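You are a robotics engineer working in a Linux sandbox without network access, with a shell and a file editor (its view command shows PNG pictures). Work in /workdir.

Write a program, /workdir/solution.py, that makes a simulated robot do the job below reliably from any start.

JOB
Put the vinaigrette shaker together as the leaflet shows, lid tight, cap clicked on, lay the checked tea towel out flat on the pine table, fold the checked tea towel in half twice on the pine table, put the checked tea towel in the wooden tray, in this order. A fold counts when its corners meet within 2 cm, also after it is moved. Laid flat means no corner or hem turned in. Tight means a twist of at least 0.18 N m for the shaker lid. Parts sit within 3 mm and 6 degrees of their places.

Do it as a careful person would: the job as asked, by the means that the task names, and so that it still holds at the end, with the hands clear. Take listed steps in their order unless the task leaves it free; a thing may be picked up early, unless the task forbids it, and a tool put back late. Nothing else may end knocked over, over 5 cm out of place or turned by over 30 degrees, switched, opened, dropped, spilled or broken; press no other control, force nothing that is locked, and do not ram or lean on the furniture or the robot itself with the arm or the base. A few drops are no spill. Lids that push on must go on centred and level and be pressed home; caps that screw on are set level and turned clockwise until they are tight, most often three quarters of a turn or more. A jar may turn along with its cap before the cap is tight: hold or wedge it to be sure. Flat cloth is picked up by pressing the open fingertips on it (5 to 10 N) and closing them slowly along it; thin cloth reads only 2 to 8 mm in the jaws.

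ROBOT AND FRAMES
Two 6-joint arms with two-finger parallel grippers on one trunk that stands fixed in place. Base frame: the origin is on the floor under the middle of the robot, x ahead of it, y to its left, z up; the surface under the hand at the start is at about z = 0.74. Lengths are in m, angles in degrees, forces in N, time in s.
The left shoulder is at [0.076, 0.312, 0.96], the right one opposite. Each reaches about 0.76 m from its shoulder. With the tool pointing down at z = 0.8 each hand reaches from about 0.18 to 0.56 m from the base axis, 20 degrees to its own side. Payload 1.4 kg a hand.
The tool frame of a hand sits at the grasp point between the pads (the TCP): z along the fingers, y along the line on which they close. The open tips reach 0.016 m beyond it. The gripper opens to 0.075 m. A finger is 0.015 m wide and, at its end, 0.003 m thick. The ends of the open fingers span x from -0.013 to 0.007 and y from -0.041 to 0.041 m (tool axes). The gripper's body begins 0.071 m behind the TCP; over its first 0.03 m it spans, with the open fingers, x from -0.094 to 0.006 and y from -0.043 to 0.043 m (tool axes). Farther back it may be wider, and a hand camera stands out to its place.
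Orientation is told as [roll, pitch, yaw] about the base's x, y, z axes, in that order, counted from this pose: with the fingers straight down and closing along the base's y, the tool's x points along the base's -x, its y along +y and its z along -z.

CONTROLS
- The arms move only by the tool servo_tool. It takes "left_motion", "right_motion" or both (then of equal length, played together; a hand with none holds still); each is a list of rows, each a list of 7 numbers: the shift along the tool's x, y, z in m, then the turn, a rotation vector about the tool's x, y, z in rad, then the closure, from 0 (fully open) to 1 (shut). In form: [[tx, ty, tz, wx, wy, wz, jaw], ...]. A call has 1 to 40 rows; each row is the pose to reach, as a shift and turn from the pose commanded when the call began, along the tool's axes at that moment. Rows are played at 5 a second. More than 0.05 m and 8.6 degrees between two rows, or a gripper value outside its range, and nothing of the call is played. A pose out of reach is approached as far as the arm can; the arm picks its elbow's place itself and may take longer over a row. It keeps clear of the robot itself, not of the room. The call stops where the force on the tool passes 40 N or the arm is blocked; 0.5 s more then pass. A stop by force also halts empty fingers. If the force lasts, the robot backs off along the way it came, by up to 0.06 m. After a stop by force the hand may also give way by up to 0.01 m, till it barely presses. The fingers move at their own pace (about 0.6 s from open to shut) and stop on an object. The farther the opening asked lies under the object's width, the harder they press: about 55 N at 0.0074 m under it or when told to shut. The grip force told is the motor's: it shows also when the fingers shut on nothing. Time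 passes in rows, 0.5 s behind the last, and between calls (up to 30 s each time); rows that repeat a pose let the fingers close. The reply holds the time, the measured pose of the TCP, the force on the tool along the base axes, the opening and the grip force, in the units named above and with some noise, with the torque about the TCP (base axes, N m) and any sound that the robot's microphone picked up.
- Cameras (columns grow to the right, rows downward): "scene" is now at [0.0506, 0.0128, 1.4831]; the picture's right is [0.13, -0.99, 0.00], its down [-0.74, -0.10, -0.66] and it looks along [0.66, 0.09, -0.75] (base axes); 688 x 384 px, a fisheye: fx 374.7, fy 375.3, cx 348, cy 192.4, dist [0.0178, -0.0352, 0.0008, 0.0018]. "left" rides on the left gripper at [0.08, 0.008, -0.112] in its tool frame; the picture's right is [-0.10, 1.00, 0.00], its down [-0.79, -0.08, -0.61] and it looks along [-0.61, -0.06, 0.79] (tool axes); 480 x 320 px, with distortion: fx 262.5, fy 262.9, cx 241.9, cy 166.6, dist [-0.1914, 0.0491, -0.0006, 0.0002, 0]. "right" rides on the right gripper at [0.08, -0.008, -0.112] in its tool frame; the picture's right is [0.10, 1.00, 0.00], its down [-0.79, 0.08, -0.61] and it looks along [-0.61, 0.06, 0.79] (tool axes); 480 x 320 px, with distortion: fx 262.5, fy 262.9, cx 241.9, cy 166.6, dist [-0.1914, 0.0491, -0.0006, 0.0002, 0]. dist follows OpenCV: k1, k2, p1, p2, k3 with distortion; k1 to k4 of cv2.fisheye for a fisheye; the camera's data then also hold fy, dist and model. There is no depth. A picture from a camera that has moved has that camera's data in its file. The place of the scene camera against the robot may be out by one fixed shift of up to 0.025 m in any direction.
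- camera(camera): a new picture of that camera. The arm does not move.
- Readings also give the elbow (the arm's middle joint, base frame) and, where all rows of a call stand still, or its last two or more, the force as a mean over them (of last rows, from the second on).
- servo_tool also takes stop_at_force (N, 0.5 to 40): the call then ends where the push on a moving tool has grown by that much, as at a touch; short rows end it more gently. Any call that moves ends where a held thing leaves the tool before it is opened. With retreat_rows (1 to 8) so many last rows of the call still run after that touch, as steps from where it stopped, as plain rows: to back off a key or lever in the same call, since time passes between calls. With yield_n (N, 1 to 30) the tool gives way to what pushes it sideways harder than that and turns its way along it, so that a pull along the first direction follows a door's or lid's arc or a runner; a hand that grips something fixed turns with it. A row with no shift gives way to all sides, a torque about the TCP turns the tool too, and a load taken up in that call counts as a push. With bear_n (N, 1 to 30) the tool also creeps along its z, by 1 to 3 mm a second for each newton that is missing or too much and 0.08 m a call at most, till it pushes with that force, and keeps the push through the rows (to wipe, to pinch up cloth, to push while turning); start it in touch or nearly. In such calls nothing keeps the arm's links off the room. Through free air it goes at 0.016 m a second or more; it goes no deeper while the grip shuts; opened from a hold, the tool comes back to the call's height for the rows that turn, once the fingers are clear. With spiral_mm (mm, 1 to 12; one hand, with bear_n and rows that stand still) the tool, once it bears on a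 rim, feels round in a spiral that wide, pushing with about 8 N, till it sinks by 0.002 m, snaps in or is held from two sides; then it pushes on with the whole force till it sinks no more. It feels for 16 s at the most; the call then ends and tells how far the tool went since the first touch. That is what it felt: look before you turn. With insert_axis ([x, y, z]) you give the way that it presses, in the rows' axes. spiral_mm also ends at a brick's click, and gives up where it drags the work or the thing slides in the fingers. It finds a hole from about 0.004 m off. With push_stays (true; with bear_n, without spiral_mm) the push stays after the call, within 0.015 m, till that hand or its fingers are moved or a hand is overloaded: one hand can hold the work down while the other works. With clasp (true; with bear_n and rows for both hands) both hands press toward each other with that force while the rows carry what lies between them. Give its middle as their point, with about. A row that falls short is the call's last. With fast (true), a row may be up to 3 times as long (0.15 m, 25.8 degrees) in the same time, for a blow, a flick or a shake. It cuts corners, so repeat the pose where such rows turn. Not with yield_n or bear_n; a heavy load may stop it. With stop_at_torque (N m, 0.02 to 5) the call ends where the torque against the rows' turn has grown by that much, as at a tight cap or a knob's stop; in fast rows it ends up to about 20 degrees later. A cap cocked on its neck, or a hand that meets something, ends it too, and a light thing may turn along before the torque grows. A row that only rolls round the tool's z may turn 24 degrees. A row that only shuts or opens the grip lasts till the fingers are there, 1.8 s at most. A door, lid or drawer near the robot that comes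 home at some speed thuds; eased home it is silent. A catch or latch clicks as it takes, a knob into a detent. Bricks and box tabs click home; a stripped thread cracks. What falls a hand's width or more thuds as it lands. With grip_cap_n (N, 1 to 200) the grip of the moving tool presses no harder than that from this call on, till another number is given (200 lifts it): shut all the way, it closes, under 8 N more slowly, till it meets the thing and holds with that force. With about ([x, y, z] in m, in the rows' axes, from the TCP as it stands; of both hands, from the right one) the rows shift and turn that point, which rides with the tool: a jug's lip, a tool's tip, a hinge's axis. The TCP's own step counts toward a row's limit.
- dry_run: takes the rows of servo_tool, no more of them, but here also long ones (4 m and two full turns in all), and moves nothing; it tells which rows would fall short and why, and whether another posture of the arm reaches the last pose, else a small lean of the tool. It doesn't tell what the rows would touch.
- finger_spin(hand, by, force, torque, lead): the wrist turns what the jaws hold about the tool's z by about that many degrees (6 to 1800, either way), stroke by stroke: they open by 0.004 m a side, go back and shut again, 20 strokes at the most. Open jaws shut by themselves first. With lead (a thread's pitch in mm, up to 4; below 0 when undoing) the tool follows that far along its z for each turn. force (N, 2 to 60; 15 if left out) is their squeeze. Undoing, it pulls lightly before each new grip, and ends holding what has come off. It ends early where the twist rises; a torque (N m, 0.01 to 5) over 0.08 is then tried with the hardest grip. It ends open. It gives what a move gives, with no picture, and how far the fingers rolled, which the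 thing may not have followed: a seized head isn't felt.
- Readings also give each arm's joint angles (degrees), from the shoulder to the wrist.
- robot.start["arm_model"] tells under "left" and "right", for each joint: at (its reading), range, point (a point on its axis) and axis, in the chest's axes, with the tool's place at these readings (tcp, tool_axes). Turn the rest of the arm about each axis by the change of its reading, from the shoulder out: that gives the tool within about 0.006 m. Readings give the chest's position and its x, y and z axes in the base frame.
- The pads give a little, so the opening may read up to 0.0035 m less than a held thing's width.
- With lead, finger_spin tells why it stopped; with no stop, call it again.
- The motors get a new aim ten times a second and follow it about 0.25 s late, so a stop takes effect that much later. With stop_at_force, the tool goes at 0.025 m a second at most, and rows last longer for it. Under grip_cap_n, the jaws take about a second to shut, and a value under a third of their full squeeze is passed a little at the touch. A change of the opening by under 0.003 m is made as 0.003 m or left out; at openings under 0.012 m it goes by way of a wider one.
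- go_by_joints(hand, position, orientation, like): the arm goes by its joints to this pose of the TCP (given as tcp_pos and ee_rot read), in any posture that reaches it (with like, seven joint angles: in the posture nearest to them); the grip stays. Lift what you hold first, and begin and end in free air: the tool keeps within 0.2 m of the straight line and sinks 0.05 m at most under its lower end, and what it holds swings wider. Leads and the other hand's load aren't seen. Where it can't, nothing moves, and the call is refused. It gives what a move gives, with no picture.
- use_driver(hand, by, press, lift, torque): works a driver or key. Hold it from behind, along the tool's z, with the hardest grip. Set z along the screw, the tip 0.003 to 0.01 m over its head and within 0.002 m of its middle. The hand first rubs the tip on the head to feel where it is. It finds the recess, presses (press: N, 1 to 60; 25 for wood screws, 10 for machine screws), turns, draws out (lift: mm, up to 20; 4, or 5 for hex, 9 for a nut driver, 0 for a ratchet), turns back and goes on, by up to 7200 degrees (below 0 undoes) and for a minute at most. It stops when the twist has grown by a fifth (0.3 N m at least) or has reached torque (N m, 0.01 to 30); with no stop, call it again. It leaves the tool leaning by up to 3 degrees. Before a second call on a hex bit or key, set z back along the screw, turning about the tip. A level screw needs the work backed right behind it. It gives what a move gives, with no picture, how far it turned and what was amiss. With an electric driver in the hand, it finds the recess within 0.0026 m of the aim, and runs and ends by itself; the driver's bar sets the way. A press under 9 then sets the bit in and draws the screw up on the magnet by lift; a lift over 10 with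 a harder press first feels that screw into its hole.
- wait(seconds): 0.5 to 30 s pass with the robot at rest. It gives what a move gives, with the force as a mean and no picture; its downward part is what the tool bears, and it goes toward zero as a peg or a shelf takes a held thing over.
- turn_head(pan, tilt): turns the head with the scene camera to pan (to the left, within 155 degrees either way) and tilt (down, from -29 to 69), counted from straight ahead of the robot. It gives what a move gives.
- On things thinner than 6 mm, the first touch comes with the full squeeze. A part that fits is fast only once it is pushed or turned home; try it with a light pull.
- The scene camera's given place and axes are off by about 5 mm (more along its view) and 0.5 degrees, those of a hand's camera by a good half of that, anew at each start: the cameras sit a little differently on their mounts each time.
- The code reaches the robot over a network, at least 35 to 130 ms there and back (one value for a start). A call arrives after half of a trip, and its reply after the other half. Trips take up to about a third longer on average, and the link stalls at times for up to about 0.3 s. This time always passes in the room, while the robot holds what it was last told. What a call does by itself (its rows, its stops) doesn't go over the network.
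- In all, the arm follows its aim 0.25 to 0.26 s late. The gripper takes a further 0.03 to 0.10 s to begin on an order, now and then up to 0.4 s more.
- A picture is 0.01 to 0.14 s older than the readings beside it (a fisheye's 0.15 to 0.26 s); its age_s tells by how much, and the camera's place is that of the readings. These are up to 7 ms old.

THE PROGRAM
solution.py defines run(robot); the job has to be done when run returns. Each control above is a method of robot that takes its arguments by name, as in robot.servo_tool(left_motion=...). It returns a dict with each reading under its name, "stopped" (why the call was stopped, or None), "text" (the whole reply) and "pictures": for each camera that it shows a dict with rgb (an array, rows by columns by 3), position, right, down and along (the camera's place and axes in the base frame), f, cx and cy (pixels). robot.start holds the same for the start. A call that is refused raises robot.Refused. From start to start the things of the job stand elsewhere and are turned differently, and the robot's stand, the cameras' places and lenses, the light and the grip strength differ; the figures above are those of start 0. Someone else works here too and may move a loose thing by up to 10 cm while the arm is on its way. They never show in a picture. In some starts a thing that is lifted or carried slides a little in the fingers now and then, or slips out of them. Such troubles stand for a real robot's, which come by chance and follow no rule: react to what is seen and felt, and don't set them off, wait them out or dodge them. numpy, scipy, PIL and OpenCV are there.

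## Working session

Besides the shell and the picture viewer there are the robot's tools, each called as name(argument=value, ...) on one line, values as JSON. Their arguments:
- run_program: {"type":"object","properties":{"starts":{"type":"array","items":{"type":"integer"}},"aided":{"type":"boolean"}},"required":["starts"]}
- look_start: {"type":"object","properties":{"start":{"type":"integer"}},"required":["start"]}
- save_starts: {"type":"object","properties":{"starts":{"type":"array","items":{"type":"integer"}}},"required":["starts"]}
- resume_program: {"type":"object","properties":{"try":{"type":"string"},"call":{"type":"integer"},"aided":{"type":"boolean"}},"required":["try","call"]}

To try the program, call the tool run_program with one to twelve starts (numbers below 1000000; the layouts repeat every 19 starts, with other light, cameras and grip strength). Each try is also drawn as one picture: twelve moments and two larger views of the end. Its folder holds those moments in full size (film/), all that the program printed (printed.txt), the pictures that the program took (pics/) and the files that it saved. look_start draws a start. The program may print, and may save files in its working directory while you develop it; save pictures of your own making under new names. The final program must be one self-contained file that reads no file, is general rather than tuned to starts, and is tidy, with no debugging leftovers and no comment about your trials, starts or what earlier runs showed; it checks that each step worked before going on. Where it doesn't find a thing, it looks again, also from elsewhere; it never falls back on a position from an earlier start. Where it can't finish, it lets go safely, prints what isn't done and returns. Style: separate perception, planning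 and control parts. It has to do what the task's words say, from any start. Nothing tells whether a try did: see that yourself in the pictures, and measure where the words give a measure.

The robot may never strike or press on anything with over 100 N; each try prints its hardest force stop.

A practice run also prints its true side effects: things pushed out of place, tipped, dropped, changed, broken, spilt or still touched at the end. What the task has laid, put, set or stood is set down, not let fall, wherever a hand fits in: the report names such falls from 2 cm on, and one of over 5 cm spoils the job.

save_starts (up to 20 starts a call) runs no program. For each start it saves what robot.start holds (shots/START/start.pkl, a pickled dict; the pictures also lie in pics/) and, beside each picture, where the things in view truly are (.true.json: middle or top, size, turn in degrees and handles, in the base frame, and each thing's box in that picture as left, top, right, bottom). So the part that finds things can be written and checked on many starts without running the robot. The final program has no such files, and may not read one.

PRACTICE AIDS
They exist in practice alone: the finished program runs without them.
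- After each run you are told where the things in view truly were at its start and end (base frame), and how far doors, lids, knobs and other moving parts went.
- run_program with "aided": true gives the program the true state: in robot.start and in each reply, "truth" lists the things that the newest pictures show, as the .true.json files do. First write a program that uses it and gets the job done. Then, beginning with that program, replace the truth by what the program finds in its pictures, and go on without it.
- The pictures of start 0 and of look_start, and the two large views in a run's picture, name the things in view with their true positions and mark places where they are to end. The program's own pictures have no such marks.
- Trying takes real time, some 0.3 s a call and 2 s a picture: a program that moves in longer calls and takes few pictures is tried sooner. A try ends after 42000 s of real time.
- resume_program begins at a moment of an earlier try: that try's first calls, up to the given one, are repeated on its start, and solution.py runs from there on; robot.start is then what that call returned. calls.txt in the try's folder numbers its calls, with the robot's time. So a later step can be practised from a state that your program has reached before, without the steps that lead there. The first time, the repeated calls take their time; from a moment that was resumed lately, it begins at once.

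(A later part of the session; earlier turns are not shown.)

```bash
cd /workdir/dev; cat src/26_cloth.py; cat q.py w2.py a1.py
```

```text
CLOTH = Grid((0.15, 0.72), (-0.76, 0.5), 0.002)
CLOTH_LEVEL = TABLE + 0.002
CHECK = 0.04
OPEN, HALVED, QUARTERED = (0.361, 0.5), (0.363, 0.249), (0.183, 0.253)


@dataclass
class Corner:
    """A corner of the cloth's outline: its tip, its bisector and the angle between its sides.

    It is `sound` if it lies flat and the stripes run along its sides, so that it is one of the towel's own.
    """
    tip: np.ndarray
    inward: np.ndarray
    angle: float = 180
    sound: bool = False


def contour_of(mask, grid):
    """The outline of a mask, anticlockwise, with a point every millimetre."""
    contours, _ = cv2.findContours(mask.astype(np.uint8), cv2.RETR_EXTERNAL, cv2.CHAIN_APPROX_NONE)
    if not contours or cv2.contourArea(max(contours, key=len)) * grid.cell ** 2 < 4e-4:
        return np.zeros((0, 2))
    points = ndimage.gaussian_filter1d(grid.place(max(contours, key=len)[:, 0, ::-1]), 1.2, axis=0, mode="wrap")
    points = np.vstack([points, points[:1]])
    marks = np.r_[0, np.cumsum(norm(np.diff(points, axis=0)))]
    points = np.array([np.interp(np.arange(0, marks[-1], 0.001), marks, column) for column in points.T]).T
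    return points if cross2(points, np.roll(points, -1, 0)).sum() > 0 else points[::-1]


def line_through(points):
    """A point on the line that fits the points best, and its direction from first to last."""
    way = np.linalg.svd(points - points.mean(0), full_matrices=False)[2][0]
    return points.mean(0), way * np.sign(way @ (points[-1] - points[0]))


def corners_of(contour, reach=35, bluntest=130):
    """The jutting corners of a contour, judged by `reach` millimetres of each side."""
    if len(contour) < 3 * reach:
        return []
    back, ahead = (unit(np.roll(contour, shift, 0) - contour) for shift in (reach, -reach))
    angles = np.degrees(np.arctan2(cross2(ahead, back), (ahead * back).sum(1))) % 360
    corners = []
    for index in np.flatnonzero((angles == ndimage.minimum_filter1d(angles, reach + 1, mode="wrap")) & (angles < bluntest)):
        (a, u), (b, v) = (line_through(contour.take(index + way * np.arange(6, reach + 1), 0, mode="wrap"))
                          for way in (1, -1))
        tip = a + u * cross2(b - a, v) / max(cross2(u, v), 1e-6)
        if norm(tip - contour[index]) > 0.008:
            tip, u, v = contour[index], ahead[index], back[index]
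        corners.append(Corner(vec(tip, TABLE), vec(unit(u + v), 0), angle_between(u, v)))
    return corners


def checks_in(red, mask, grid):
    """The middles of the red squares in which the towel's stripes cross."""
    red = ndimage.gaussian_filter(red, 0.0028 / grid.cell)
    peaks = np.argwhere((red == ndimage.maximum_filter(red, round(0.016 / grid.cell) | 1)) & mask & (red > 0.2))
    peaks = peaks[((peaks > 0) & (peaks < np.array(red.shape) - 1)).all(1)]
    if not len(peaks):
        return np.zeros((0, 2))
    peaks = peaks[red[tuple(peaks.T)] > 0.62 * np.percentile(red[tuple(peaks.T)], 80)]
    middle = red[tuple(peaks.T)]
    sides = np.array([[red[tuple((peaks + way * step).T)] for step in np.eye(2, dtype=int)] for way in (-1, 1)])
    return grid.place(peaks + ((sides[1] - sides[0]) / np.maximum(4 * middle - 2 * sides.sum(0), 1e-6)).T)


class Weave:
    """A run of checks that belong to one unbroken piece of the cloth, grown from one of them.

    `weft` holds their places on the cloth itself and `points` those on the table.
    """

    def __init__(self, checks, seed, yaw, slack=0.007):
        self.weft, self.points = np.zeros((0, 2)), np.zeros((0, 2))
        if not len(checks):
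            return
        tree, self.axes = cKDTree(checks), np.array([heading(yaw)[:2], heading(yaw + 90)[:2]])
        taken = {(0, 0): tree.query(seed[:2])[1]}
        while len(taken) > len(self.points):
            self.weft, self.points = CHECK * np.array(list(taken)), checks[list(taken.values())]
            for cell in sorted({(i + a, j + b) for i, j in taken for a, b in ((1, 0), (-1, 0), (0, 1), (0, -1))} - set(taken)):
                miss, index = tree.query(self.place(CHECK * vec(cell)))
                if miss < slack and index not in taken.values():
                    taken[cell] = index

    def _near(self, spot):
        """The affine map from the cloth to the table that holds about a spot on the cloth."""
        offsets = self.weft - spot
        weights = 1 / (1 + (norm(offsets) / 0.05) ** 4)
        design = np.c_[offsets, np.ones(len(offsets))]
        stiff = np.diag([1, 1, 0]) * 2e-4 * weights.max()
        return np.linalg.solve(design.T * weights @ design + stiff,
                               design.T * weights @ self.points + stiff[:, :2] @ self.axes)

    def place(self, spot):
        """Where a spot of the cloth lies on the table."""
        return self._near(spot)[2]

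    def spot(self, place):
        """Which spot of the cloth lies at a place on the table."""
        spot = self.weft[np.argmin(norm(self.points - place[:2]))]
        for _ in range(2):
            local = self._near(spot)
            spot = spot + np.linalg.solve(local[:2].T, place[:2] - local[2])
        return spot


class Cloth:
    """The towel as one view shows it, taken to lie on the table."""

    def __init__(self, view, layout, grid=CLOTH):
        colours = Colours(view)
        self.grid, self.eye, self.mask = grid, view.pose.p, layout.towel(view, grid)
        self.contour = contour_of(self.mask, grid)
        self.checks = checks_in(view.from_above(colours.red, grid, CLOTH_LEVEL), self.mask, grid)
        shown = view.from_above((~colours.dark).astype(np.float32), grid) > 0.9
        shown[[0, -1]] = shown[:, [0, -1]] = False
        self.shown = grown(shown, -round(0.006 / grid.cell))
        self.corners = [replace(corner, sound=self._sound(corner)) for corner in corners_of(self.contour) if self.shows(corner.tip[None])[0]]

    def _sound(self, corner):
        near, yaw = self.checks[norm(self.checks - (corner.tip + corner.inward * 0.045)[:2]) < 0.065], bearing(corner.inward) + 45
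        return (abs(corner.angle - 92) < 25 and len(Weave(near, corner.tip + corner.inward * 0.035, yaw).points) > 3
                and abs(weave_yaw(near, yaw) - yaw) < 14)

    def run_to(self, corner):
        """The unbroken run of checks that ends at a corner."""
        return Weave(self.checks, corner.tip + corner.inward * 0.035, bearing(corner.inward) + 45)

    def shows(self, points):
        """Which of the points are in the picture and not behind a gripper."""
        return ndimage.map_coordinates(self.shown, self.grid.cells(points).T, order=0)

    def raised(self, point, z):
        """Where that which shows at a point of the table is if it has this height."""
        return point + (self.eye - point) * (z - point[2]) / (self.eye[2] - point[2])

    def corner_near(self, guess, within):
        """The corner that is most like an expected one, or None."""
        return best((norm(corner.tip - guess.tip) + angle_between(corner.inward, guess.inward) / 3000, corner)
                    for corner in self.corners
                    if norm(corner.tip - guess.tip) < within and angle_between(corner.inward, guess.inward) < 60)

    def edge_offset(self, start, along, outward, span, within=0.02):
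        """How far the outline lies outward of an expected edge, over a span of its length; or None."""
        offsets = self.contour - start[:2]
        course = unit(np.roll(self.contour, -5, 0) - np.roll(self.contour, 5, 0))
        on_edge = (abs(offsets @ along[:2] - np.mean(span)) < np.ptp(span) / 2) & (abs(offsets @ outward[:2]) < within)
        on_edge &= (cross2(outward, course) > 0.85) & self.shows(self.contour)
        return np.median(offsets[on_edge] @ outward[:2]) if on_edge.sum() > 8 else None

    def tip_toward(self, way, near=None, within=1.0):
        """The part of the outline that juts out farthest this way, or None."""
        points = self.contour if near is None else self.contour[norm(self.contour - near[:2]) < within]
        if not len(points):
            return None
        tip = vec(points[np.argmax(points @ way[:2])], TABLE)
        cells = self.grid.points(TABLE)[self.mask]
        return Corner(tip, unit(cells[norm(cells - tip) < 0.035].mean(0) - tip))

    def corner_toward(self, way, near=None, within=1.0):
        """The corner that points this way; failing that the outline's blunt tip; or None."""
        tip = self.tip_toward(way, near, within)
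        return tip and (self.corner_near(Corner(tip.tip, -way), 0.03) or tip)

    def top(self):
        """The largest run of checks, which is that of the layer on top."""
        weaves, seeds = [Weave(self.checks[:0], None, 0)], self.checks
        while len(seeds) > 3 and len(weaves) < 9:
            seed = seeds[np.argmin(norm(seeds - seeds.mean(0)))]
            weaves.append(Weave(self.checks, seed, weave_yaw(self.checks[norm(self.checks - seed) < 0.065], 0), 0.005))
            seeds = seeds[cKDTree(weaves[-1].points).query(seeds)[0] > 0]
        return max(weaves, key=lambda weave: len(weave.points))


def weave_yaw(checks, about):
    """The bearing of the stripes that run nearest to the bearing `about`."""
    pairs = cKDTree(checks).query_pairs(1.15 * CHECK, output_type="ndarray")
    steps = (checks[pairs[:, 1]] - checks[pairs[:, 0]]) @ (1, 1j)
    return about + wrap(np.angle((steps ** 4).sum(), deg=True) / 4 - about, 90)


class Sheet:
    """Cloth that lies as a rectangle, open or folded, measured on the weave of its top layer."""

    def __init__(self, cloth, yaw):
        if len(cloth.checks) < 9:
            raise Trouble("the towel's checks do not show")
        self.cloth, self.yaw = cloth, weave_yaw(cloth.checks, yaw)
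        self.weave = Weave(cloth.checks, cloth.checks.mean(0), self.yaw)
        rim = np.array([self.weave.spot(point) for point in cloth.contour[::3]])
        low, high = np.percentile(rim, (4, 96), axis=0)
        shares = (2 * rim - low - high) / (high - low)
        low, high = np.array([[np.median(rim[side * shares[:, axis] >= abs(shares).max(1), axis]) for axis in (0, 1)]
                              for side in (-1, 1)])
        self.middle, self.size = (low + high) / 2, high - low
        self.rim = rim - self.middle

    def at(self, along, across):
        """Where the spot lies that is so far from the middle, along the stripes of `yaw` and to their left."""
        return vec(self.weave.place(self.middle + (along, across)), TABLE)

    def half(self, axis):
        """Half of the sheet's true length along one of its axes."""
        end = np.eye(2)[axis] * self.size / 2
        return norm(self.at(*end) - self.at(*-end)) / 2

    def corner(self, along, across):
        """The corner that lies to these sides, 1 or -1, of the middle."""
        return Corner(self.at(*self.size / 2 * (along, across)), -heading(self.yaw + bearing((along, across))), 90, True)

    def sides(self):
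        """How long the shorter of the two sides along each axis is."""
        tips = np.array([[self.corner(along, across).tip for across in (-1, 1)] for along in (-1, 1)])
        return vec(*(norm(np.diff(tips, axis=axis)).min() for axis in (0, 1)))

    def extents(self):
        """The outline's size along both axes, once at each end. Layers that are shifted or askew change it."""
        extents = np.zeros((2, 2))
        for end, axis in np.ndindex(2, 2):
            inside = self.size[1 - axis] / 2 + (2 * end - 1) * self.rim[:, 1 - axis]
            edges = self.rim[(inside > 0.015) & (inside < 0.06), axis]
            extents[end, axis] = np.median(edges[edges >= edges.mean()]) - np.median(edges[edges <= edges.mean()])
        return extents

    def imbalance(self, cloth, ridge):
        """How much more of a hem lies to the left of a ridge than to its right, by the checks beside it in a close view."""
        inside, aside = rotation(-UP * self.yaw)[:2, :2] @ (cloth.checks - ridge[:2]).T
        phases = np.exp(2j * np.pi * (aside + self.middle[1]) / CHECK)
        left, right = (phases[(abs(side * aside - 0.057) < 0.023) & (abs(inside) < 0.03)].sum() for side in (1, -1))
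        return np.angle(left * right) / (2 * np.pi) * CHECK if left and right else 0.0

    def raggedness(self):
        """How far the outline falls short of the rectangle at most, at a side or at a corner."""
        corners = np.array(list(itertools.product((-0.5, 0.5), repeat=2))) * self.size
        return max(-(abs(self.rim) - self.size / 2).max(1).min(), cKDTree(self.rim).query(corners)[0].max())

    def seen_again(self, spot, cloth):
        """Where a spot, counted from the middle, lies in a closer view of the cloth; None if that view differs."""
        if len(cloth.checks) < 4:
            return None
        misses, matches = cKDTree(cloth.checks).query(self.weave.points)
        anchor = np.argmin(norm(self.weave.points - self.at(*spot)[:2]) + 2 * misses)
        weave = Weave(cloth.checks, cloth.checks[matches[anchor]], self.yaw)
        if len(weave.points) < 4 or misses[anchor] > 0.024:
            return None
        return vec(weave.place(self.middle + spot - self.weave.weft[anchor]), TABLE)


def find_mouth(view, guess, yaw):
    """Where a ruck opens in a hem that runs at the bearing `yaw`, seen from outside the hem; None if it does not open."""
    along, across = heading(yaw), heading(yaw + 90)
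    places, depths = np.arange(-0.028, 0.028, 0.001), np.arange(-0.015, 0.025, 0.0005)
    points = guess + places[:, None, None] * along + depths[:, None] * across
    edge = depths[np.argmax(sample(Colours(view).cloth, view.project(points)) > 0.45, axis=1)]
    hem = np.linspace(np.median(edge[:4]), np.median(edge[-4:]), len(edge))
    notch = np.clip(edge - hem - 0.001, 0, 0.004)
    trace("mouth", mm(edge - hem)[::2], mm(hem.mean()), notch.sum() and mm(np.average(places, weights=notch)))  #DBG
    return guess + along * np.average(places, weights=notch) + across * hem.mean() if notch.sum() > 0.002 else None


def patch(point, reach=0.1):
    return Grid((point[0] - reach, point[0] + reach), (point[1] - reach, point[1] + reach), 0.001)
"""q.py cols scale RUN:from-to[:kinds] ..."""
from env import *
from v9 import mark
ims=[]
for a in sys.argv[3:]:
    r,rg,*k=a.split(':'); L=load_log(r); lo,hi=map(int,rg.split('-'))
    for v in L['views']:
        if lo<=v.call<=hi and (not k or ('s' if v.fisheye else 'h') in k[0]):
            im=mark(v); im=cv2.resize(im[60:380,110:590],(480,320)) if v.fisheye else im.copy()
            cv2.putText(im,f"{r[9:]}:{v.call}",(4,20),0,0.7,(255,255,0),2); ims.append(im)
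print(len(ims)); show(ims[:36],int(sys.argv[1]),float(sys.argv[2]))
"""w2.py PREFIX WORD [cols scale] : scene views taken just before trace lines with WORD"""
from env import *
from v9 import mark
import glob
ims=[]
for d in sorted([g for p in sys.argv[1].split(',') for g in glob.glob(f'/workdir/runs/{p}*')]):
    r=d.split('/')[-1]
    try: L=load_log(r)
    except Exception as e: print(r,e); continue
    for l in L['lines']:
        if l.split(' ')[1:2] and l.split(' ')[1] in sys.argv[2].split(','):
            n=int(l[1:l.index(']')]); vs=[v for v in L['views'] if v.fisheye and v.call<=n]
            im=cv2.resize(mark(vs[-1])[90:370,130:570],(550,350),interpolation=cv2.INTER_CUBIC)
            cv2.putText(im,f"{r[9:]}:{n} {l.split(' ')[1]}",(4,20),0,0.7,(255,255,0),2); ims.append(im)
print(len(ims)); show(ims[:30],int(sys.argv[3]) if len(sys.argv)>3 else 5,float(sys.argv[4]) if len(sys.argv)>4 else 0.65)
import re,glob,sys,numpy as np
rows={}
for f in sorted(g for p in sys.argv[1:] for g in glob.glob(f'../runs/{p}*/trace.txt')):
    s=f.split('/')[2][9:]; prev=None; act=[]
    for l in open(f):
        w=l.split()
        if len(w)<2: continue
        if w[1]=='laid':
            o=float(w[4]); c=np.array([float(x) for x in re.findall(r'-?\d\.\d*',l.split('top')[1])[1:]]).reshape(4,3)
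            sd=np.linalg.norm(c-np.roll(c,-1,0),axis=1); df=np.round((np.array([.495,.35,.495,.35])-sd)*1000).astype(int)
            if prev and act: rows.setdefault(act[-1],[]).append(f"{s}:{w[0][1:-1]} {prev[0]}({prev[1]})>{o}({df.max()})")
            prev=(o,df.max()); act=['open:none']
        elif w[1]=='pass': act.append(w[3]+w[2])
        elif w[1]=='patted': act.append('pat')
        elif w[1]=='hang' and act[-1].startswith('open'): act.append('open:lay'+last)
        elif w[1]=='shown': last=w[2]
        elif w[1]=='TROUBLE': act.append('T:'+' '.join(w[2:8]))
        elif w[1]=='flat': prev=None
for k,v in sorted(rows.items()): print(k,len(v),'|',' | '.join(v))
```

```bash
cd /workdir/runs; awk -F'[][]' '$2>=477 && $2<=530' 136_start191/trace.txt | cut -c1-260; echo; awk -F'[][]' '$2>=727 && $2<=783' 136_start191/trace.txt | grep -v settle | cut -c1-260
```

```text
[477] checked 1019 [[362 359] [247 249]] 7 -5 near [-3 -4] far [7 12] z [3 10 1 2]
[477] checkpoint SecondFold477
[479] ridge right [-3, 1, 0] 1
[480] ridge left [0, -2, 0] None
[481] settle [(1.3), (2.5)]
[482] settle [(1.5), (7.1)]
[483] settle [(1.8), (1.6)]
[486] pressed [([-1, 2, 13], (11.4)), ([-1, 2, 2], (10.9))]
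[488] level [[38, 23, 7], [-23, -13, -13]]
[492] mouth [0, 0, 1, 2, 3, 7, 9, 11, 9, 8, 8, 15, 15, 14, 14, 14, 13, 12, 10, 9, 7, 5, 4, 3, 2, 1, 1, 0] 0 -2
[494] settle [(5.3)]
[495] settle [(19.8)]
[496] settle [(2.8)]
[497] pressed [([0, 1, 12], (6.4))]
[497] landed [0, 1, 12] [-2.43 -3.26  6.38]
[498] mouth [[246, -157, 9], [249, -154, 2], [584, -175, 2], [575, -186, 1]] [([-1, 1, 8], {})]
[499] skim [-1, 2, 14] [-0.68 -0.22 -0.7 ]
[500] skim [-13, 17, 13] [ 3.42 -3.79  1.35]
[501] in [[244, -156, 9], [248, -153, 2], [584, -175, 2], [575, -186, 1]] [([-6, -1, 0], {})]
[504] flap [-51, -2, -4] {0: [-44, -13, -7], 1: [-40, -14, -20]}
[506] flap [-33, -15, -4] {0: [-30, -15, 0], 1: [-27, -20, -20]}
[508] flap [-21, 3, -4] {0: [-18, -15, 2], 1: [-15, -21, -21]}
[512] flap [-19, 13, -4] {0: [-17, -10, 6], 1: [-15, -20, -17]}
[514] flap [-47, -52, -4] {0: [-17, -12, 6], 1: [-38, -30, -61]}
[514] both? 56 0.0019 [1, 2, 5, 72]
[515] TROUBLE not both 0.0019
[522] checked 1100 [[364 368] [248 250]] 9 -8 near [-10 1] far [15 15] z [1 9 1 2]
[524] ridge right [-3, 1, 0] 0
[525] ridge left None None
[525] TROUBLE 1108 the towel is not where it was ['take_corners', 'raise_ruck', 'press_ridges']
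[530] checked 1120 [[363 368] [248 250]] 9 -8 near [-10 1] far [15 15] z [1 9 1 2]
[530] checkpoint SecondFold530

[727] checked 1574 [[361 362] [247 248]] 10 -6 near [-5 -11] far [10 13] z [3 7 1 5]
[727] checkpoint SecondFold727
[729] ridge right [-4, 1, 0] 2
[730] ridge left None None
[730] TROUBLE 1581 the towel is not where it was ['take_corners', 'raise_ruck', 'press_ridges']
[735] checked 1594 [[362 362] [246 248]] 10 -6 near [-5 -11] far [10 13] z [3 7 1 5]
[735] checkpoint SecondFold735
[737] ridge right [-4, 1, 0] 2
[738] ridge left None None
[738] TROUBLE 1601 the towel is not where it was ['take_corners', 'raise_ruck', 'press_ridges']
[743] checked 1613 [[361 362] [246 248]] 10 -6 near [-5 -11] far [10 13] z [3 7 1 5]
[743] checkpoint SecondFold743
[745] ridge right [-4, 1, 0] 2
[746] ridge left [-2, -3, 0] -7
[754] pressed [([-1, 0, 13], (12.3)), ([-1, 2, 3], (8.8))]
[756] level [[38, 31, 4], [-36, -11, -3]]
[760] mouth [-1, 1, 4, 7, 11, 13, 10, 9, 9, 9, 9, 9, 9, 9, 9, 10, 11, 12, 11, 9, 7, 5, 3, 2, 1, 0, 0, 0] 6 -4
[765] pressed [([0, 1, 12], (6.1))]
[765] landed [0, 1, 12] [-2.73 -3.47  6.09]
[766] mouth [[246, -155, 7], [253, -147, 3], [581, -172, 5], [568, -183, 1]] [([1, 1, 8], {})]
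[767] skim [4, 2, 14] [-0.75 -0.56 -0.76]
[768] skim [-7, 18, 14] [ 2.23 -1.05 -1.27]
[769] in [[245, -154, 7], [252, -146, 3], [581, -172, 5], [568, -183, 1]] [([-4, 0, -1], {})]
[772] flap [-59, -21, -4] {0: [-53, -21, -18], 1: [-41, -14, -20]}
[774] flap [-36, -11, -4] {0: [-32, -21, -7], 1: [-22, -16, -19]}
[776] flap [-20, -1, -4] {0: [-19, -19, 4], 1: [-11, -17, -19]}
[780] flap [-16, 17, -4] {0: [-17, -11, 11], 1: [-10, -17, -16]}
[782] flap [-41, -48, -4] {0: [-17, -13, 10], 1: [-29, -26, -55]}
[782] both? 52 0.0022 [1, 5, 7, 72]
[783] TROUBLE not both 0.0022
```

```bash
cd /workdir/dev; python3 q.py 5 0.8 136_start191:479-514:h 136_start191:525-525:h 136_start194:470-501:h
```

```text
19
```

View /workdir/view/a.png

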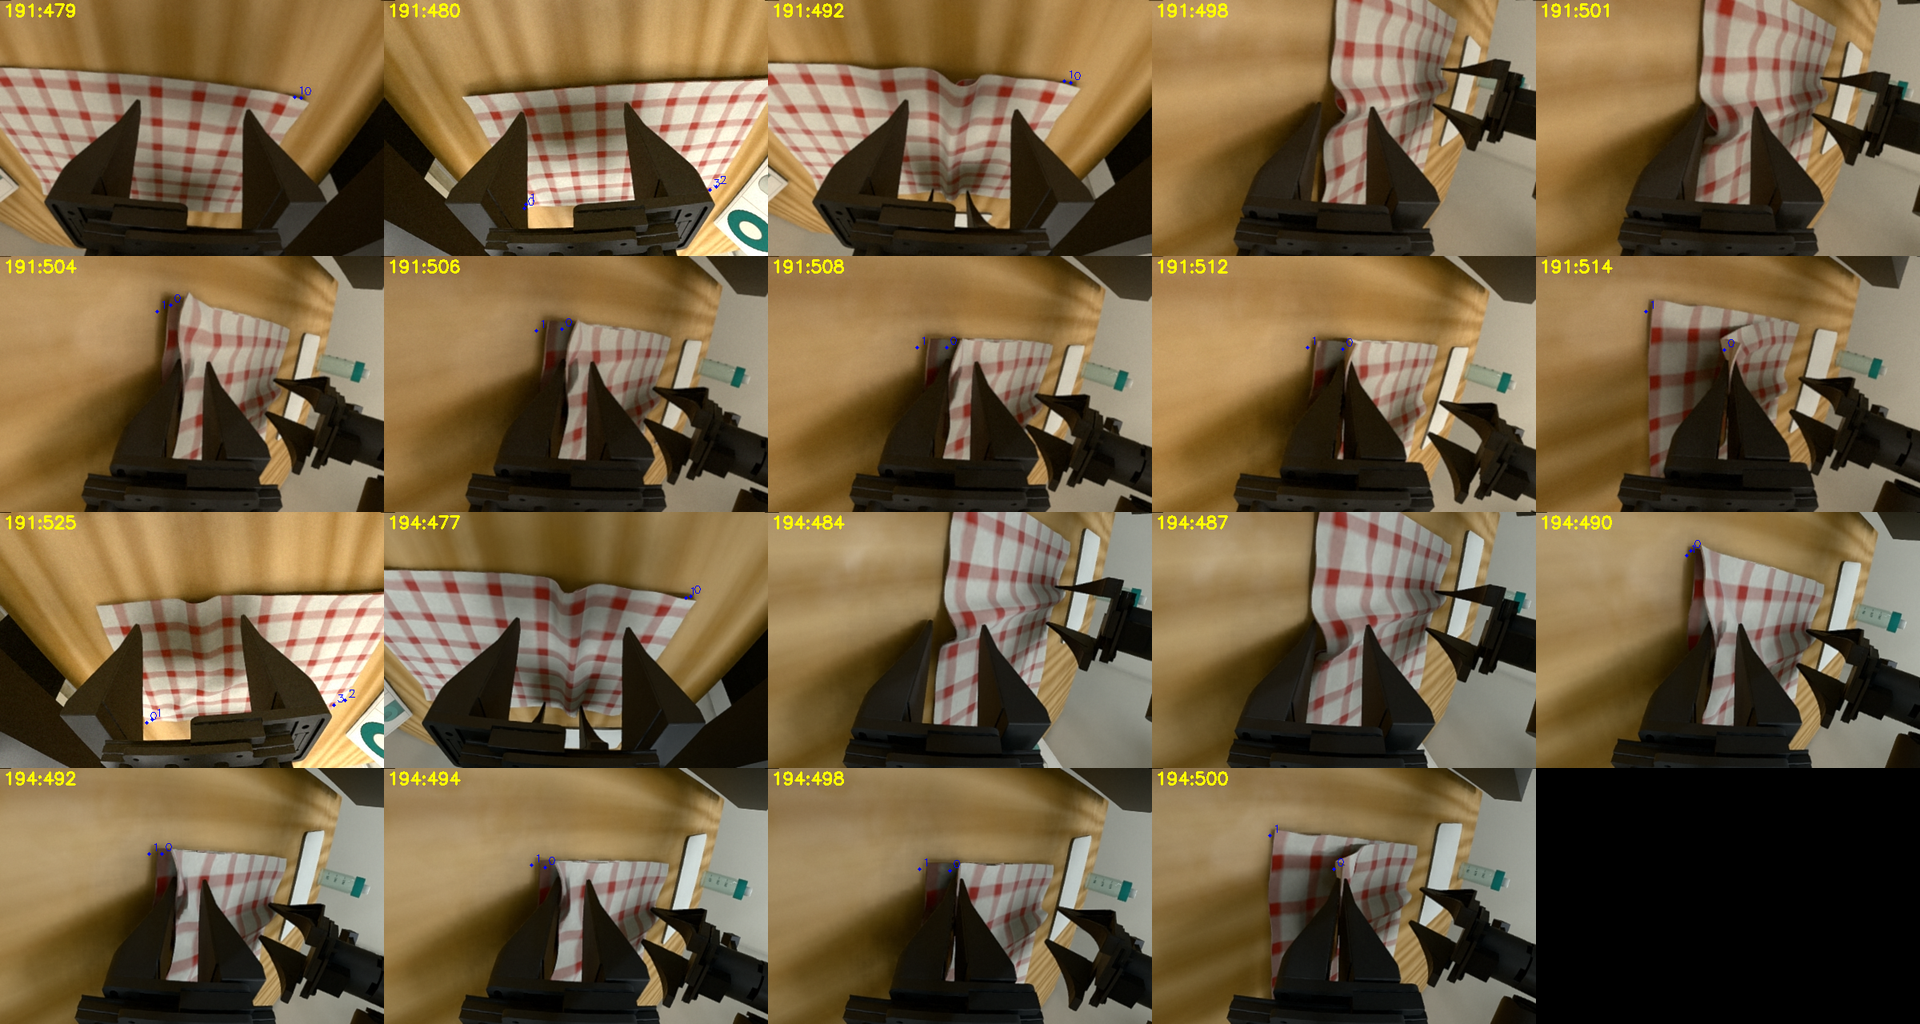

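```bash
cd /workdir/dev; cat > e1.py <<'E'
from env import *
import re
ims=[]
for d in sorted(g for p in sys.argv[1:] for g in glob.glob(f'/workdir/runs/{p}*')):
    r=d.split('/')[-1]; 
    if not any(' both? ' in l for l in open(d+'/trace.txt')): continue
    L=load_log(r); ls=L['lines']; num=lambda l:int(l[1:l.index(']')])
    for i,l in enumerate(ls):
        if ' both? ' in l:
            j=max(k for k in range(i) if re.match(r'\[\d+\] mouth \[-?\d',ls[k]))
            ck=[x for x in ls[:j] if ' checked ' in x]
            pr=[x for x in ls[:j] if ' pressed ' in x][-1]; lv=[x for x in ls[:j] if ' level ' in x][-1]
            print(r,l,'\n   ',ck[-1] if ck else '','\n   ',pr,lv,'\n   ',ls[j]); [print('     ',x) for x in ls[j:i] if x.split()[1] in('landed','skim')]
            vs=[v for v in L['views'] if not v.fisheye and v.call>=num(ls[j])][:3]
            for k,v in enumerate(vs):
                c=v.rgb[50:170,160:340] if k==0 else v.rgb[80:200,150:330]
                im=cv2.resize(c,(450,300),interpolation=cv2.INTER_CUBIC); im=np.clip(255*(im/255.)**0.7,0,255).astype(np.uint8); cv2.putText(im,f"{r[9:]}:{v.call} {l.split()[2]}",(4,20),0,0.7,(255,255,0),2); ims.append(im)
show(ims,6,0.72)
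E
python3 e1.py 136 135
```

```text
135_start175 [304] both? -15 0.0023 [4, 6, 55, 60] 
    [263] checked 612 [360 260] [355 248] 13 -5 near [-2 13] far [-1 -27] z [1 5 4 5] 
    [274] pressed [([-1, 0, 11], (10.4)), ([-2, 1, 0], (10.2))] [278] level [[38, 29, 20, 18, 7], [-28, -11, -6, -4, -1]] 
    [282] mouth [-1, 0, 0, 0, 0, 0, 0, 0, -1, -1, -1, -2, -2, -3, -3, -4, -4, -4, -4, -5, -5, -6, -7, -6, -6, 1, 0, 0] 8 0
      [287] landed [-1, 1, 9] [-2.81 -1.55  4.65]
      [289] skim [-7, -6, 11] [ 1.87 -0.6  -1.21]
      [290] skim [-18, 10, 11] [ 2.59 -1.91 -1.05]
135_start176 [478] both? 5 0.0019 [1, 1, 43, 66] 
    [444] checked 1026 [363 249] [353 245] 14 -5 near [8 -20] far [-25 23] z [1 1 1 1] 
    [453] pressed [([-2, 0, 8], (11.9)), ([-1, 1, 1], (8.8))] [456] level [[38, 28, 25, 12], [-22, -11, -12, -15]] 
    [460] mouth [-1, 1, 7, 8, 8, 8, 7, 7, 7, 6, 5, 4, 3, 1, 0, -1, -2, -2, -2, -2, -2, -2, -2, -2, -1, 0, 0, 0] 4 -15
      [463] landed [3, 2, 8] [-2.22 -2.02  3.39]
      [465] skim [5, 3, 9] [-0.78 -0.35 -1.14]
      [466] skim [-5, 20, 9] [ 2.97 -2.16 -0.13]
135_start176 [841] both? 8 0.0022 [6, 10, 53, 54] 
    [805] checked 1880 [368 249] [358 243] 14 -3 near [20 11] far [-18 -19] z [7 19 5 10] 
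    [813] pressed [([-2, 0, 8], (10.3)), ([-1, -2, 1], (10.2))] [818] level [[31, 22, 25, 22, 22, 14], [6, -2, -2, -4, -2, -5]] 
    [822] mouth [-1, 1, 1, 2, 2, 1, 1, 0, -1, -2, -2, -2, -2, -1, -1, 0, 0, 0, 0, 0, 0, 1, 0, 0, 0, 0, 0, 0] 1 -21
      [826] landed [1, 0, 9] [-2.95 -1.87  3.51]
      [828] skim [1, 0, 9] [ 1.82 -0.18 -1.52]
      [829] skim [-8, 18, 9] [ 2.83 -0.75 -1.51]
135_start183 [331] both? 0 0.0029 [1, 9, 55, 72] 
    [295] checked 682 [368 244] [362 237] 13 -5 near [-25 25] far [20 9] z [1 5 2 9] 
    [303] pressed [([-2, 0, 8], (12.7)), ([1, 0, 2], (9.0))] [307] level [[37, 27, 23, 21, 3], [-37, -20, -20, -8, 0]] 
    [311] mouth [0, 0, 0, 1, -6, -8, -7, -7, -6, -5, -5, -4, -3, -2, -1, 1, 4, 5, 7, 7, 6, 5, 3, 2, 1, 1, 0, 0] 9 10
      [314] landed [2, -1, 8] [-2.52 -2.92  5.22]
      [316] skim [6, -2, 9] [-1.07 -0.26 -0.14]
      [317] skim [1, 8, 9] [ 4.55 -4.56  3.14]
135_start188 [310] both? 5 0.0026 [1, 3, 56, 71] 
    [274] checked 633 [360 248] [353 244] 8 0 near [0 -1] far [1 -7] z [2 10 1 3] 
    [283] pressed [([-2, -1, 5], (11.6)), ([-1, 2, 0], (11.0))] [285] level [[20, 12, 7], [-35, -19, 6]] 
    [289] mouth [0, 0, 0, -1, -1, -1, -1, -2, -2, -2, -2, -2, -2, -2, -2, -1, -1, 0, 1, 1, 1, 3, 5, 6, 6, 5, 3, -1] 6 19
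      [293] landed [0, 0, 5] [-2.43 -2.08  4.67]
      [295] skim [0, 0, 5] [-3.53 -1.6   4.09]
      [296] skim [-6, 12, 6] [ 4.89 -2.81  0.42]
136_start190 [508] both? 0 0.0026 [2, 5, 63, 70] 
    [470] checked 1023 [[361 358] [248 250]] 5 -6 near [1 2] far [-4 -9] z [1 3 1 4] 
    [481] pressed [([-5, -2, 8], (11.5)), ([0, 4, 1], (10.8))] [483] level [[34, 21, -2], [-31, -21, 11]] 
    [487] mouth [-1, 1, 4, 7, 7, 4, 3, 1, 0, 0, -1, -1, -2, -1, -1, -1, -1, 0, 0, 0, 1, 1, 2, 2, 1, 1, 0, 0] 6 -15
      [493] landed [9, 1, 5] [-0.78 -2.16  3.98]
      [495] skim [11, 2, 6] [-3.19 -0.4   2.25]
      [496] skim [-4, 19, 7] [ 2.35 -1.04 -0.46]
136_start191 [514] both? 56 0.0019 [1, 2, 5, 72] 
    [477] checked 1019 [[362 359] [247 249]] 7 -5 near [-3 -4] far [7 12] z [3 10 1 2] 
    [486] pressed [([-1, 2, 13], (11.4)), ([-1, 2, 2], (10.9))] [488] level [[38, 23, 7], [-23, -13, -13]] 
    [492] mouth [0, 0, 1, 2, 3, 7, 9, 11, 9, 8, 8, 15, 15, 14, 14, 14, 13, 12, 10, 9, 7, 5, 4, 3, 2, 1, 1, 0] 0 -2
      [497] landed [0, 1, 12] [-2.43 -3.26  6.38]
      [499] skim [-1, 2, 14] [-0.68 -0.22 -0.7 ]
      [500] skim [-13, 17, 13] [ 3.42 -3.79  1.35]
136_start191 [782] both? 52 0.0022 [1, 5, 7, 72] 
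    [743] checked 1613 [[361 362] [246 248]] 10 -6 near [-5 -11] far [10 13] z [3 7 1 5] 
    [754] pressed [([-1, 0, 13], (12.3)), ([-1, 2, 3], (8.8))] [756] level [[38, 31, 4], [-36, -11, -3]] 
    [760] mouth [-1, 1, 4, 7, 11, 13, 10, 9, 9, 9, 9, 9, 9, 9, 9, 10, 11, 12, 11, 9, 7, 5, 3, 2, 1, 0, 0, 0] 6 -4
      [765] landed [0, 1, 12] [-2.73 -3.47  6.09]
      [767] skim [4, 2, 14] [-0.75 -0.56 -0.76]
      [768] skim [-7, 18, 14] [ 2.23 -1.05 -1.27]
136_start192 [546] both? 59 0.0019 [1, 5, 10, 24] 
    [507] checked 1084 [[361 356] [247 248]] 5 -5 near [1 -6] far [-1 -10] z [1 2 1 10] 
    [515] pressed [([-1, 1, 9], (11.4)), ([-3, 0, 0], (8.8))] [520] level [[42, 35, 24, 24, 21, -2], [-30, -27, -13, -13, -13, -12]] 
    [524] mouth [0, 0, 0, 0, 0, 0, 0, 0, 0, 0, 0, 1, 1, 1, 0, 0, 0, 0, 0, 0, 0, 0, 0, 0, 0, 0, 0, 0] -11 0
      [529] landed [6, 2, 9] [-2.14 -0.43  4.2 ]
      [531] skim [7, 4, 11] [-0.69 -0.66 -0.43]
      [532] skim [-12, 20, 11] [ 2.68 -0.65 -0.58]
136_start193 [828] both? -5 0.0024 [1, 9, 50, 61] 
    [792] checked 1712 [[360 357] [249 248]] 5 -4 near [4 13] far [-6 -11] z [1 1 1 9] 
    [801] pressed [([0, 0, 9], (10.0)), ([2, -1, 1], (8.0))] [804] level [[37, 23, 17, 14], [-33, -18, -17, 5]] 
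    [808] mouth [-2, 1, 4, 6, 8, 9, 9, 9, 8, 7, 6, 5, 4, 3, 1, 1, 0, -1, -1, -1, -2, -1, -2, -1, -1, -1, -1, 0] 5 -14
      [813] landed [0, 2, 8] [-3.31 -0.96  3.76]
      [815] skim [0, 2, 9] [-0.06 -0.44 -0.85]
      [816] skim [-6, 16, 9] [ 3.36 -3.07  0.91]
136_start194 [500] both? 49 0.0019 [1, 5, 14, 61] 
    [460] checked 958 [[361 360] [248 250]] 4 -6 near [0 -6] far [-3 -5] z [1 5 1 14] 
    [471] pressed [([-3, 1, 7], (10.9)), ([-4, 5, -1], (8.5))] [473] level [[30, 25, 10], [-28, -16, -9]] 
    [477] mouth [0, 0, 0, 0, 0, 0, 1, 2, 3, 4, 5, 7, 8, 9, 10, 12, 13, 13, 13, 12, 10, 6, 4, 2, 1, 1, 0, 0] 0 2
      [483] landed [0, 0, 6] [-1.6  -1.71  5.24]
      [485] skim [0, 1, 7] [ 0.35 -1.01 -0.63]
      [486] skim [-5, 19, 7] [ 2.53 -1.75 -0.92]
136_start200 [502] both? -8 0.0026 [1, 2, 63, 73] 
    [460] checked 988 [[362 361] [249 247]] 5 -7 near [2 -4] far [2 7] z [1 2 1 2] 
    [471] pressed [([0, 0, 9], (9.9)), ([0, 0, 1], (10.7))] [474] level [[35, 19, 18, 15], [-38, -29, -20, -10]] 
    [478] mouth [0, 0, 0, 1, 2, 6, 12, 11, 10, 8, 7, 6, 5, 4, 4, 4, 4, 3, 2, 1, 1, 0, 0, 0, 0, -1, 0, 0] 1 -7
      [484] landed [7, 1, 7] [-2.75 -2.15  3.96]
      [486] skim [8, 1, 7] [-3.26 -1.65  3.28]
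      [487] skim [2, 12, 8] [ 3.81 -6.75  4.53]
136_start204 [849] both? 6 0.0029 [11, 14, 50, 62] 
    [812] checked 1788 [[364 363] [249 250]] 7 0 near [10 -7] far [5 -5] z [2 6 11 14] 
    [821] pressed [([0, 2, 7], (11.4)), ([-2, -1, 1], (9.1))] [825] level [[36, 30, 20, -17, -14], [-39, -12, -10, -4, -9]] 
    [829] mouth [0, 0, 1, 2, 4, 6, 9, 9, 8, 6, 5, 3, 3, 2, 2, 2, 2, 2, 2, 3, 2, 0, -1, -1, -1, -1, -1, 0] -1 -7
      [834] landed [-1, 0, 7] [-3.12 -1.    3.15]
      [836] skim [1, 1, 8] [-0.27 -0.21 -1.12]
      [837] skim [-9, 18, 9] [ 2.8  -1.09 -1.4 ]
```

View /workdir/view/a.png

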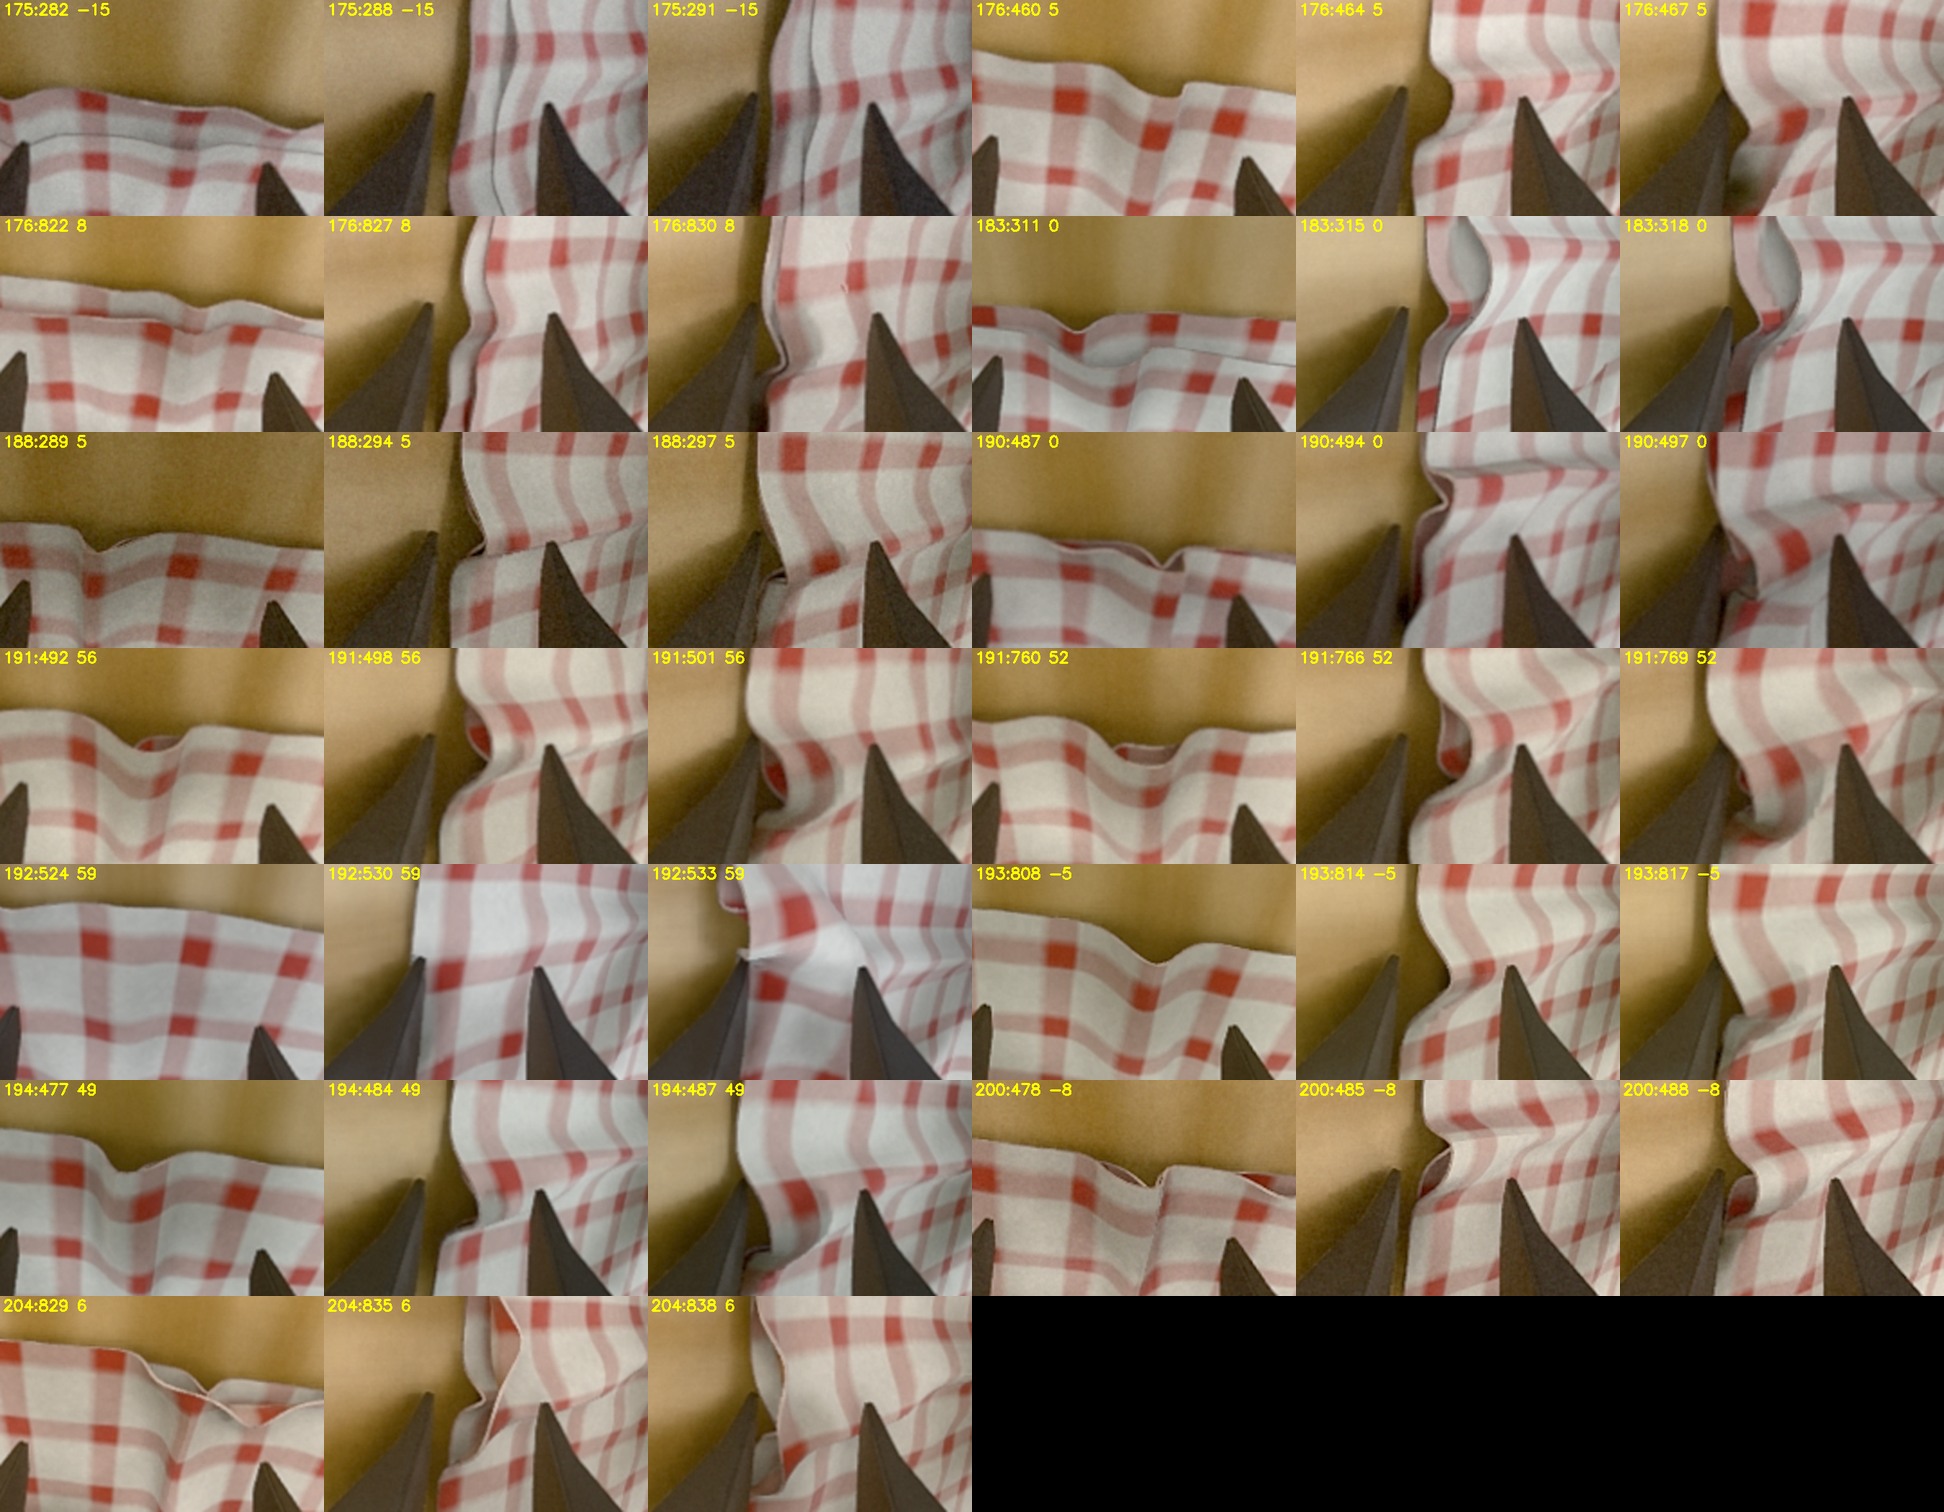

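```bash
cd /workdir/dev; cat > a2.py <<'E'
import re,glob,sys,numpy as np
for f in sorted(g for p in sys.argv[1:] for g in glob.glob(f'../runs/{p}*/trace.txt')):
    out=[f.split('/')[2]]
    for l in open(f):
        w=l.split()
        if len(w)<2: continue
        if w[1]=='laid':
            o=float(w[4]); c=np.array([float(x) for x in re.findall(r'-?\d\.\d*',l.split('top')[1])[1:]]).reshape(4,3)
            sd=np.linalg.norm(c-np.roll(c,-1,0),axis=1); df=np.round((np.array([.495,.35,.495,.35])-sd)*1000).astype(int)
            out.append(f"<{w[0][1:-1]}: {o} {df.max()}>")
        elif w[1]=='pass': out.append(w[3][0]+('A' if w[2]=='1' else 'B')+(w[4] if len(w)>4 else ''))
        elif w[1]=='patted': out.append('p')
        elif w[1]=='shown': out.append('show')
        elif w[1]=='hang' and out[-1]=='show': out.append('lay')
        elif w[1]=='TROUBLE': out.append('T')
        elif w[1]=='flat': out.append('FLAT')
    print(' '.join(out)[:1200],'\n')
E
python3 a2.py 136; python3 w2.py 136_start193,136_start197 laid 6 0.6
```

```text
136_start190 T <292: 0.16 317> show lay <373: 0.92 85> aA45 <406: 0.96 14> p p <430: 0.97 9> FLAT 

136_start191 T <304: 0.17 322> show lay <377: 0.94 33> aA45 <413: 0.97 5> p p <436: 1.0 1> FLAT T T T T <546: 0.5 482> show lay <624: 0.9 28> aA90 <663: 0.98 17> p p <686: 0.99 1> FLAT T T T T <798: 0.5 482> 

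136_start192 T T <332: 0.16 320> show lay <403: 0.91 144> bA45 <441: 0.99 2> p p <464: 1.0 2> FLAT T T <559: 0.48 473> show <610: 0.24 445> show <654: 0.4 204> show lay <749: 0.92 36> aA45 <784: 0.98 16> <794: 0.98 10> p p <815: 0.99 3> aB45 T <843: 0.19 426> 

136_start193 <266: 0.15 323> show lay <343: 0.97 18> p p <366: 0.98 20> aA90 <400: 0.93 34> aB90 <435: 0.81 50> bA45 <486: 0.91 69> bB45 <524: 0.93 30> aA45 <556: 0.93 47> aB90 <587: 0.84 64> show lay <660: 0.9 40> bA90 <690: 0.88 55> aB45 <723: 0.97 11> p p <746: 0.98 4> FLAT 

136_start194 T <312: 0.17 309> show lay <391: 0.96 11> p p <415: 0.98 3> FLAT T T T T <532: 0.49 487> show <584: 0.6 329> show lay <662: 0.94 50> aA90 <695: 0.91 46> aB90 <728: 0.83 78> aA45 <760: 0.95 60> p p <784: 0.96 35> aB45 <818: 0.92 38> 

136_start197 <246: 0.16 315> show lay <311: 0.56 163> show lay <406: 0.77 148> show <454: 0.43 218> show lay <546: 0.82 105> bA90 <579: 0.81 130> bB45 <613: 0.88 106> bA90 <645: 0.84 132> bB45 <678: 0.88 75> bA45 <709: 0.82 85> bB90 <747: 0.8 102> 

136_start199 T T T T <120: 0.17 316> show <164: 0.36 178> show lay <274: 0.89 45> bA45 <322: 0.86 44> aB90 <375: 0.88 63> aA90 <410: 0.85 76> aB45 <445: 0.91 65> <455: 0.9 63> aB45 <492: 0.89 62> aA90 <524: 0.83 50> show lay <603: 0.74 92> show lay <699: 0.87 36> aA90 <731: 0.89 45> 

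136_start200 <288: 0.16 316> show lay <380: 0.97 19> <390: 0.98 8> p p <412: 0.98 6> FLAT T <547: 0.24 485> show <595: 0.51 362> show lay <674: 0.88 109> bA90 <708: 0.91 39> aB90 <741: 0.9 53> aA90 <774: 0.78 126> 

136_start201 <270: 0.16 318> show lay <356: 0.93 52> bA45 T <404: 0.24 321> T <412: 0.24 321> T <420: 0.24 321> T <428: 0.24 321> T <436: 0.24 321> T <444: 0.24 321> T <452: 0.24 321> T <460: 0.24 321> T <468: 0.24 321> T <476: 0.24 321> T <484: 0.24 321> T <492: 0.24 321> T <500: 0.24 321> T <508: 0.24 321> T <516: 0.24 321> T <524: 0.24 321> T <532: 0.24 321> T <540: 0.24 321> T <548: 0.24 321> T <556: 0.24 321> T <564: 0.24 321> T <572: 0.24 321> T <580: 0.24 321> T <588: 0.24 321> T <596: 0.24 321> T <604: 0.24 321> T <612: 0.24 321> T <620: 0.24 321> T <628: 0.24 321> T <634: 0.24 321> show <681: 0.29 284> show show T <757: 0.57 194> show show <810: 0.43 155> show <857: 0.72 139> show <903: 0.42 261> 

136_start203 T T T T <197: 0.16 321> show lay <269: 0.53 148> show lay <348: 0.9 24> bA45 <407: 0.88 65> aB90 <448: 0.88 63> bB90 <487: 0.65 106> show show lay <573: 0.7 117> show lay <655: 0.66 204> show lay <734: 0.79 76> show <781: 0.46 273> 

136_start204 <256: 0.16 318> show show lay <329: 0.83 174> show <372: 0.37 255> show lay <453: 0.87 100> aA90 <486: 0.9 35> bB90 <517: 0.81 66> bA90 <549: 0.92 32> aB45 <589: 0.94 25> p p <612: 0.96 21> FLAT T T T <627: 0.96 21> aA90 <665: 0.92 51> T <670: 0.92 51> bA90 <702: 0.95 35> <712: 0.97 32> aB45 <745: 0.97 9> p p <768: 0.99 6> FLAT T <931: 0.26 489> 

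136_start205 <249: 0.17 316> show lay <325: 0.88 130> bA45 <357: 0.91 55> aB45 <392: 0.93 71> aB45 <433: 0.91 60> bA45 <471: 0.93 60> bB90 <503: 0.8 68> bA45 T <541: 0.31 295> show <585: 0.43 245> show show <639: 0.38 153> show <684: 0.7 193> show show <738: 0.37 151> show lay <807: 0.91 70> 

24
```

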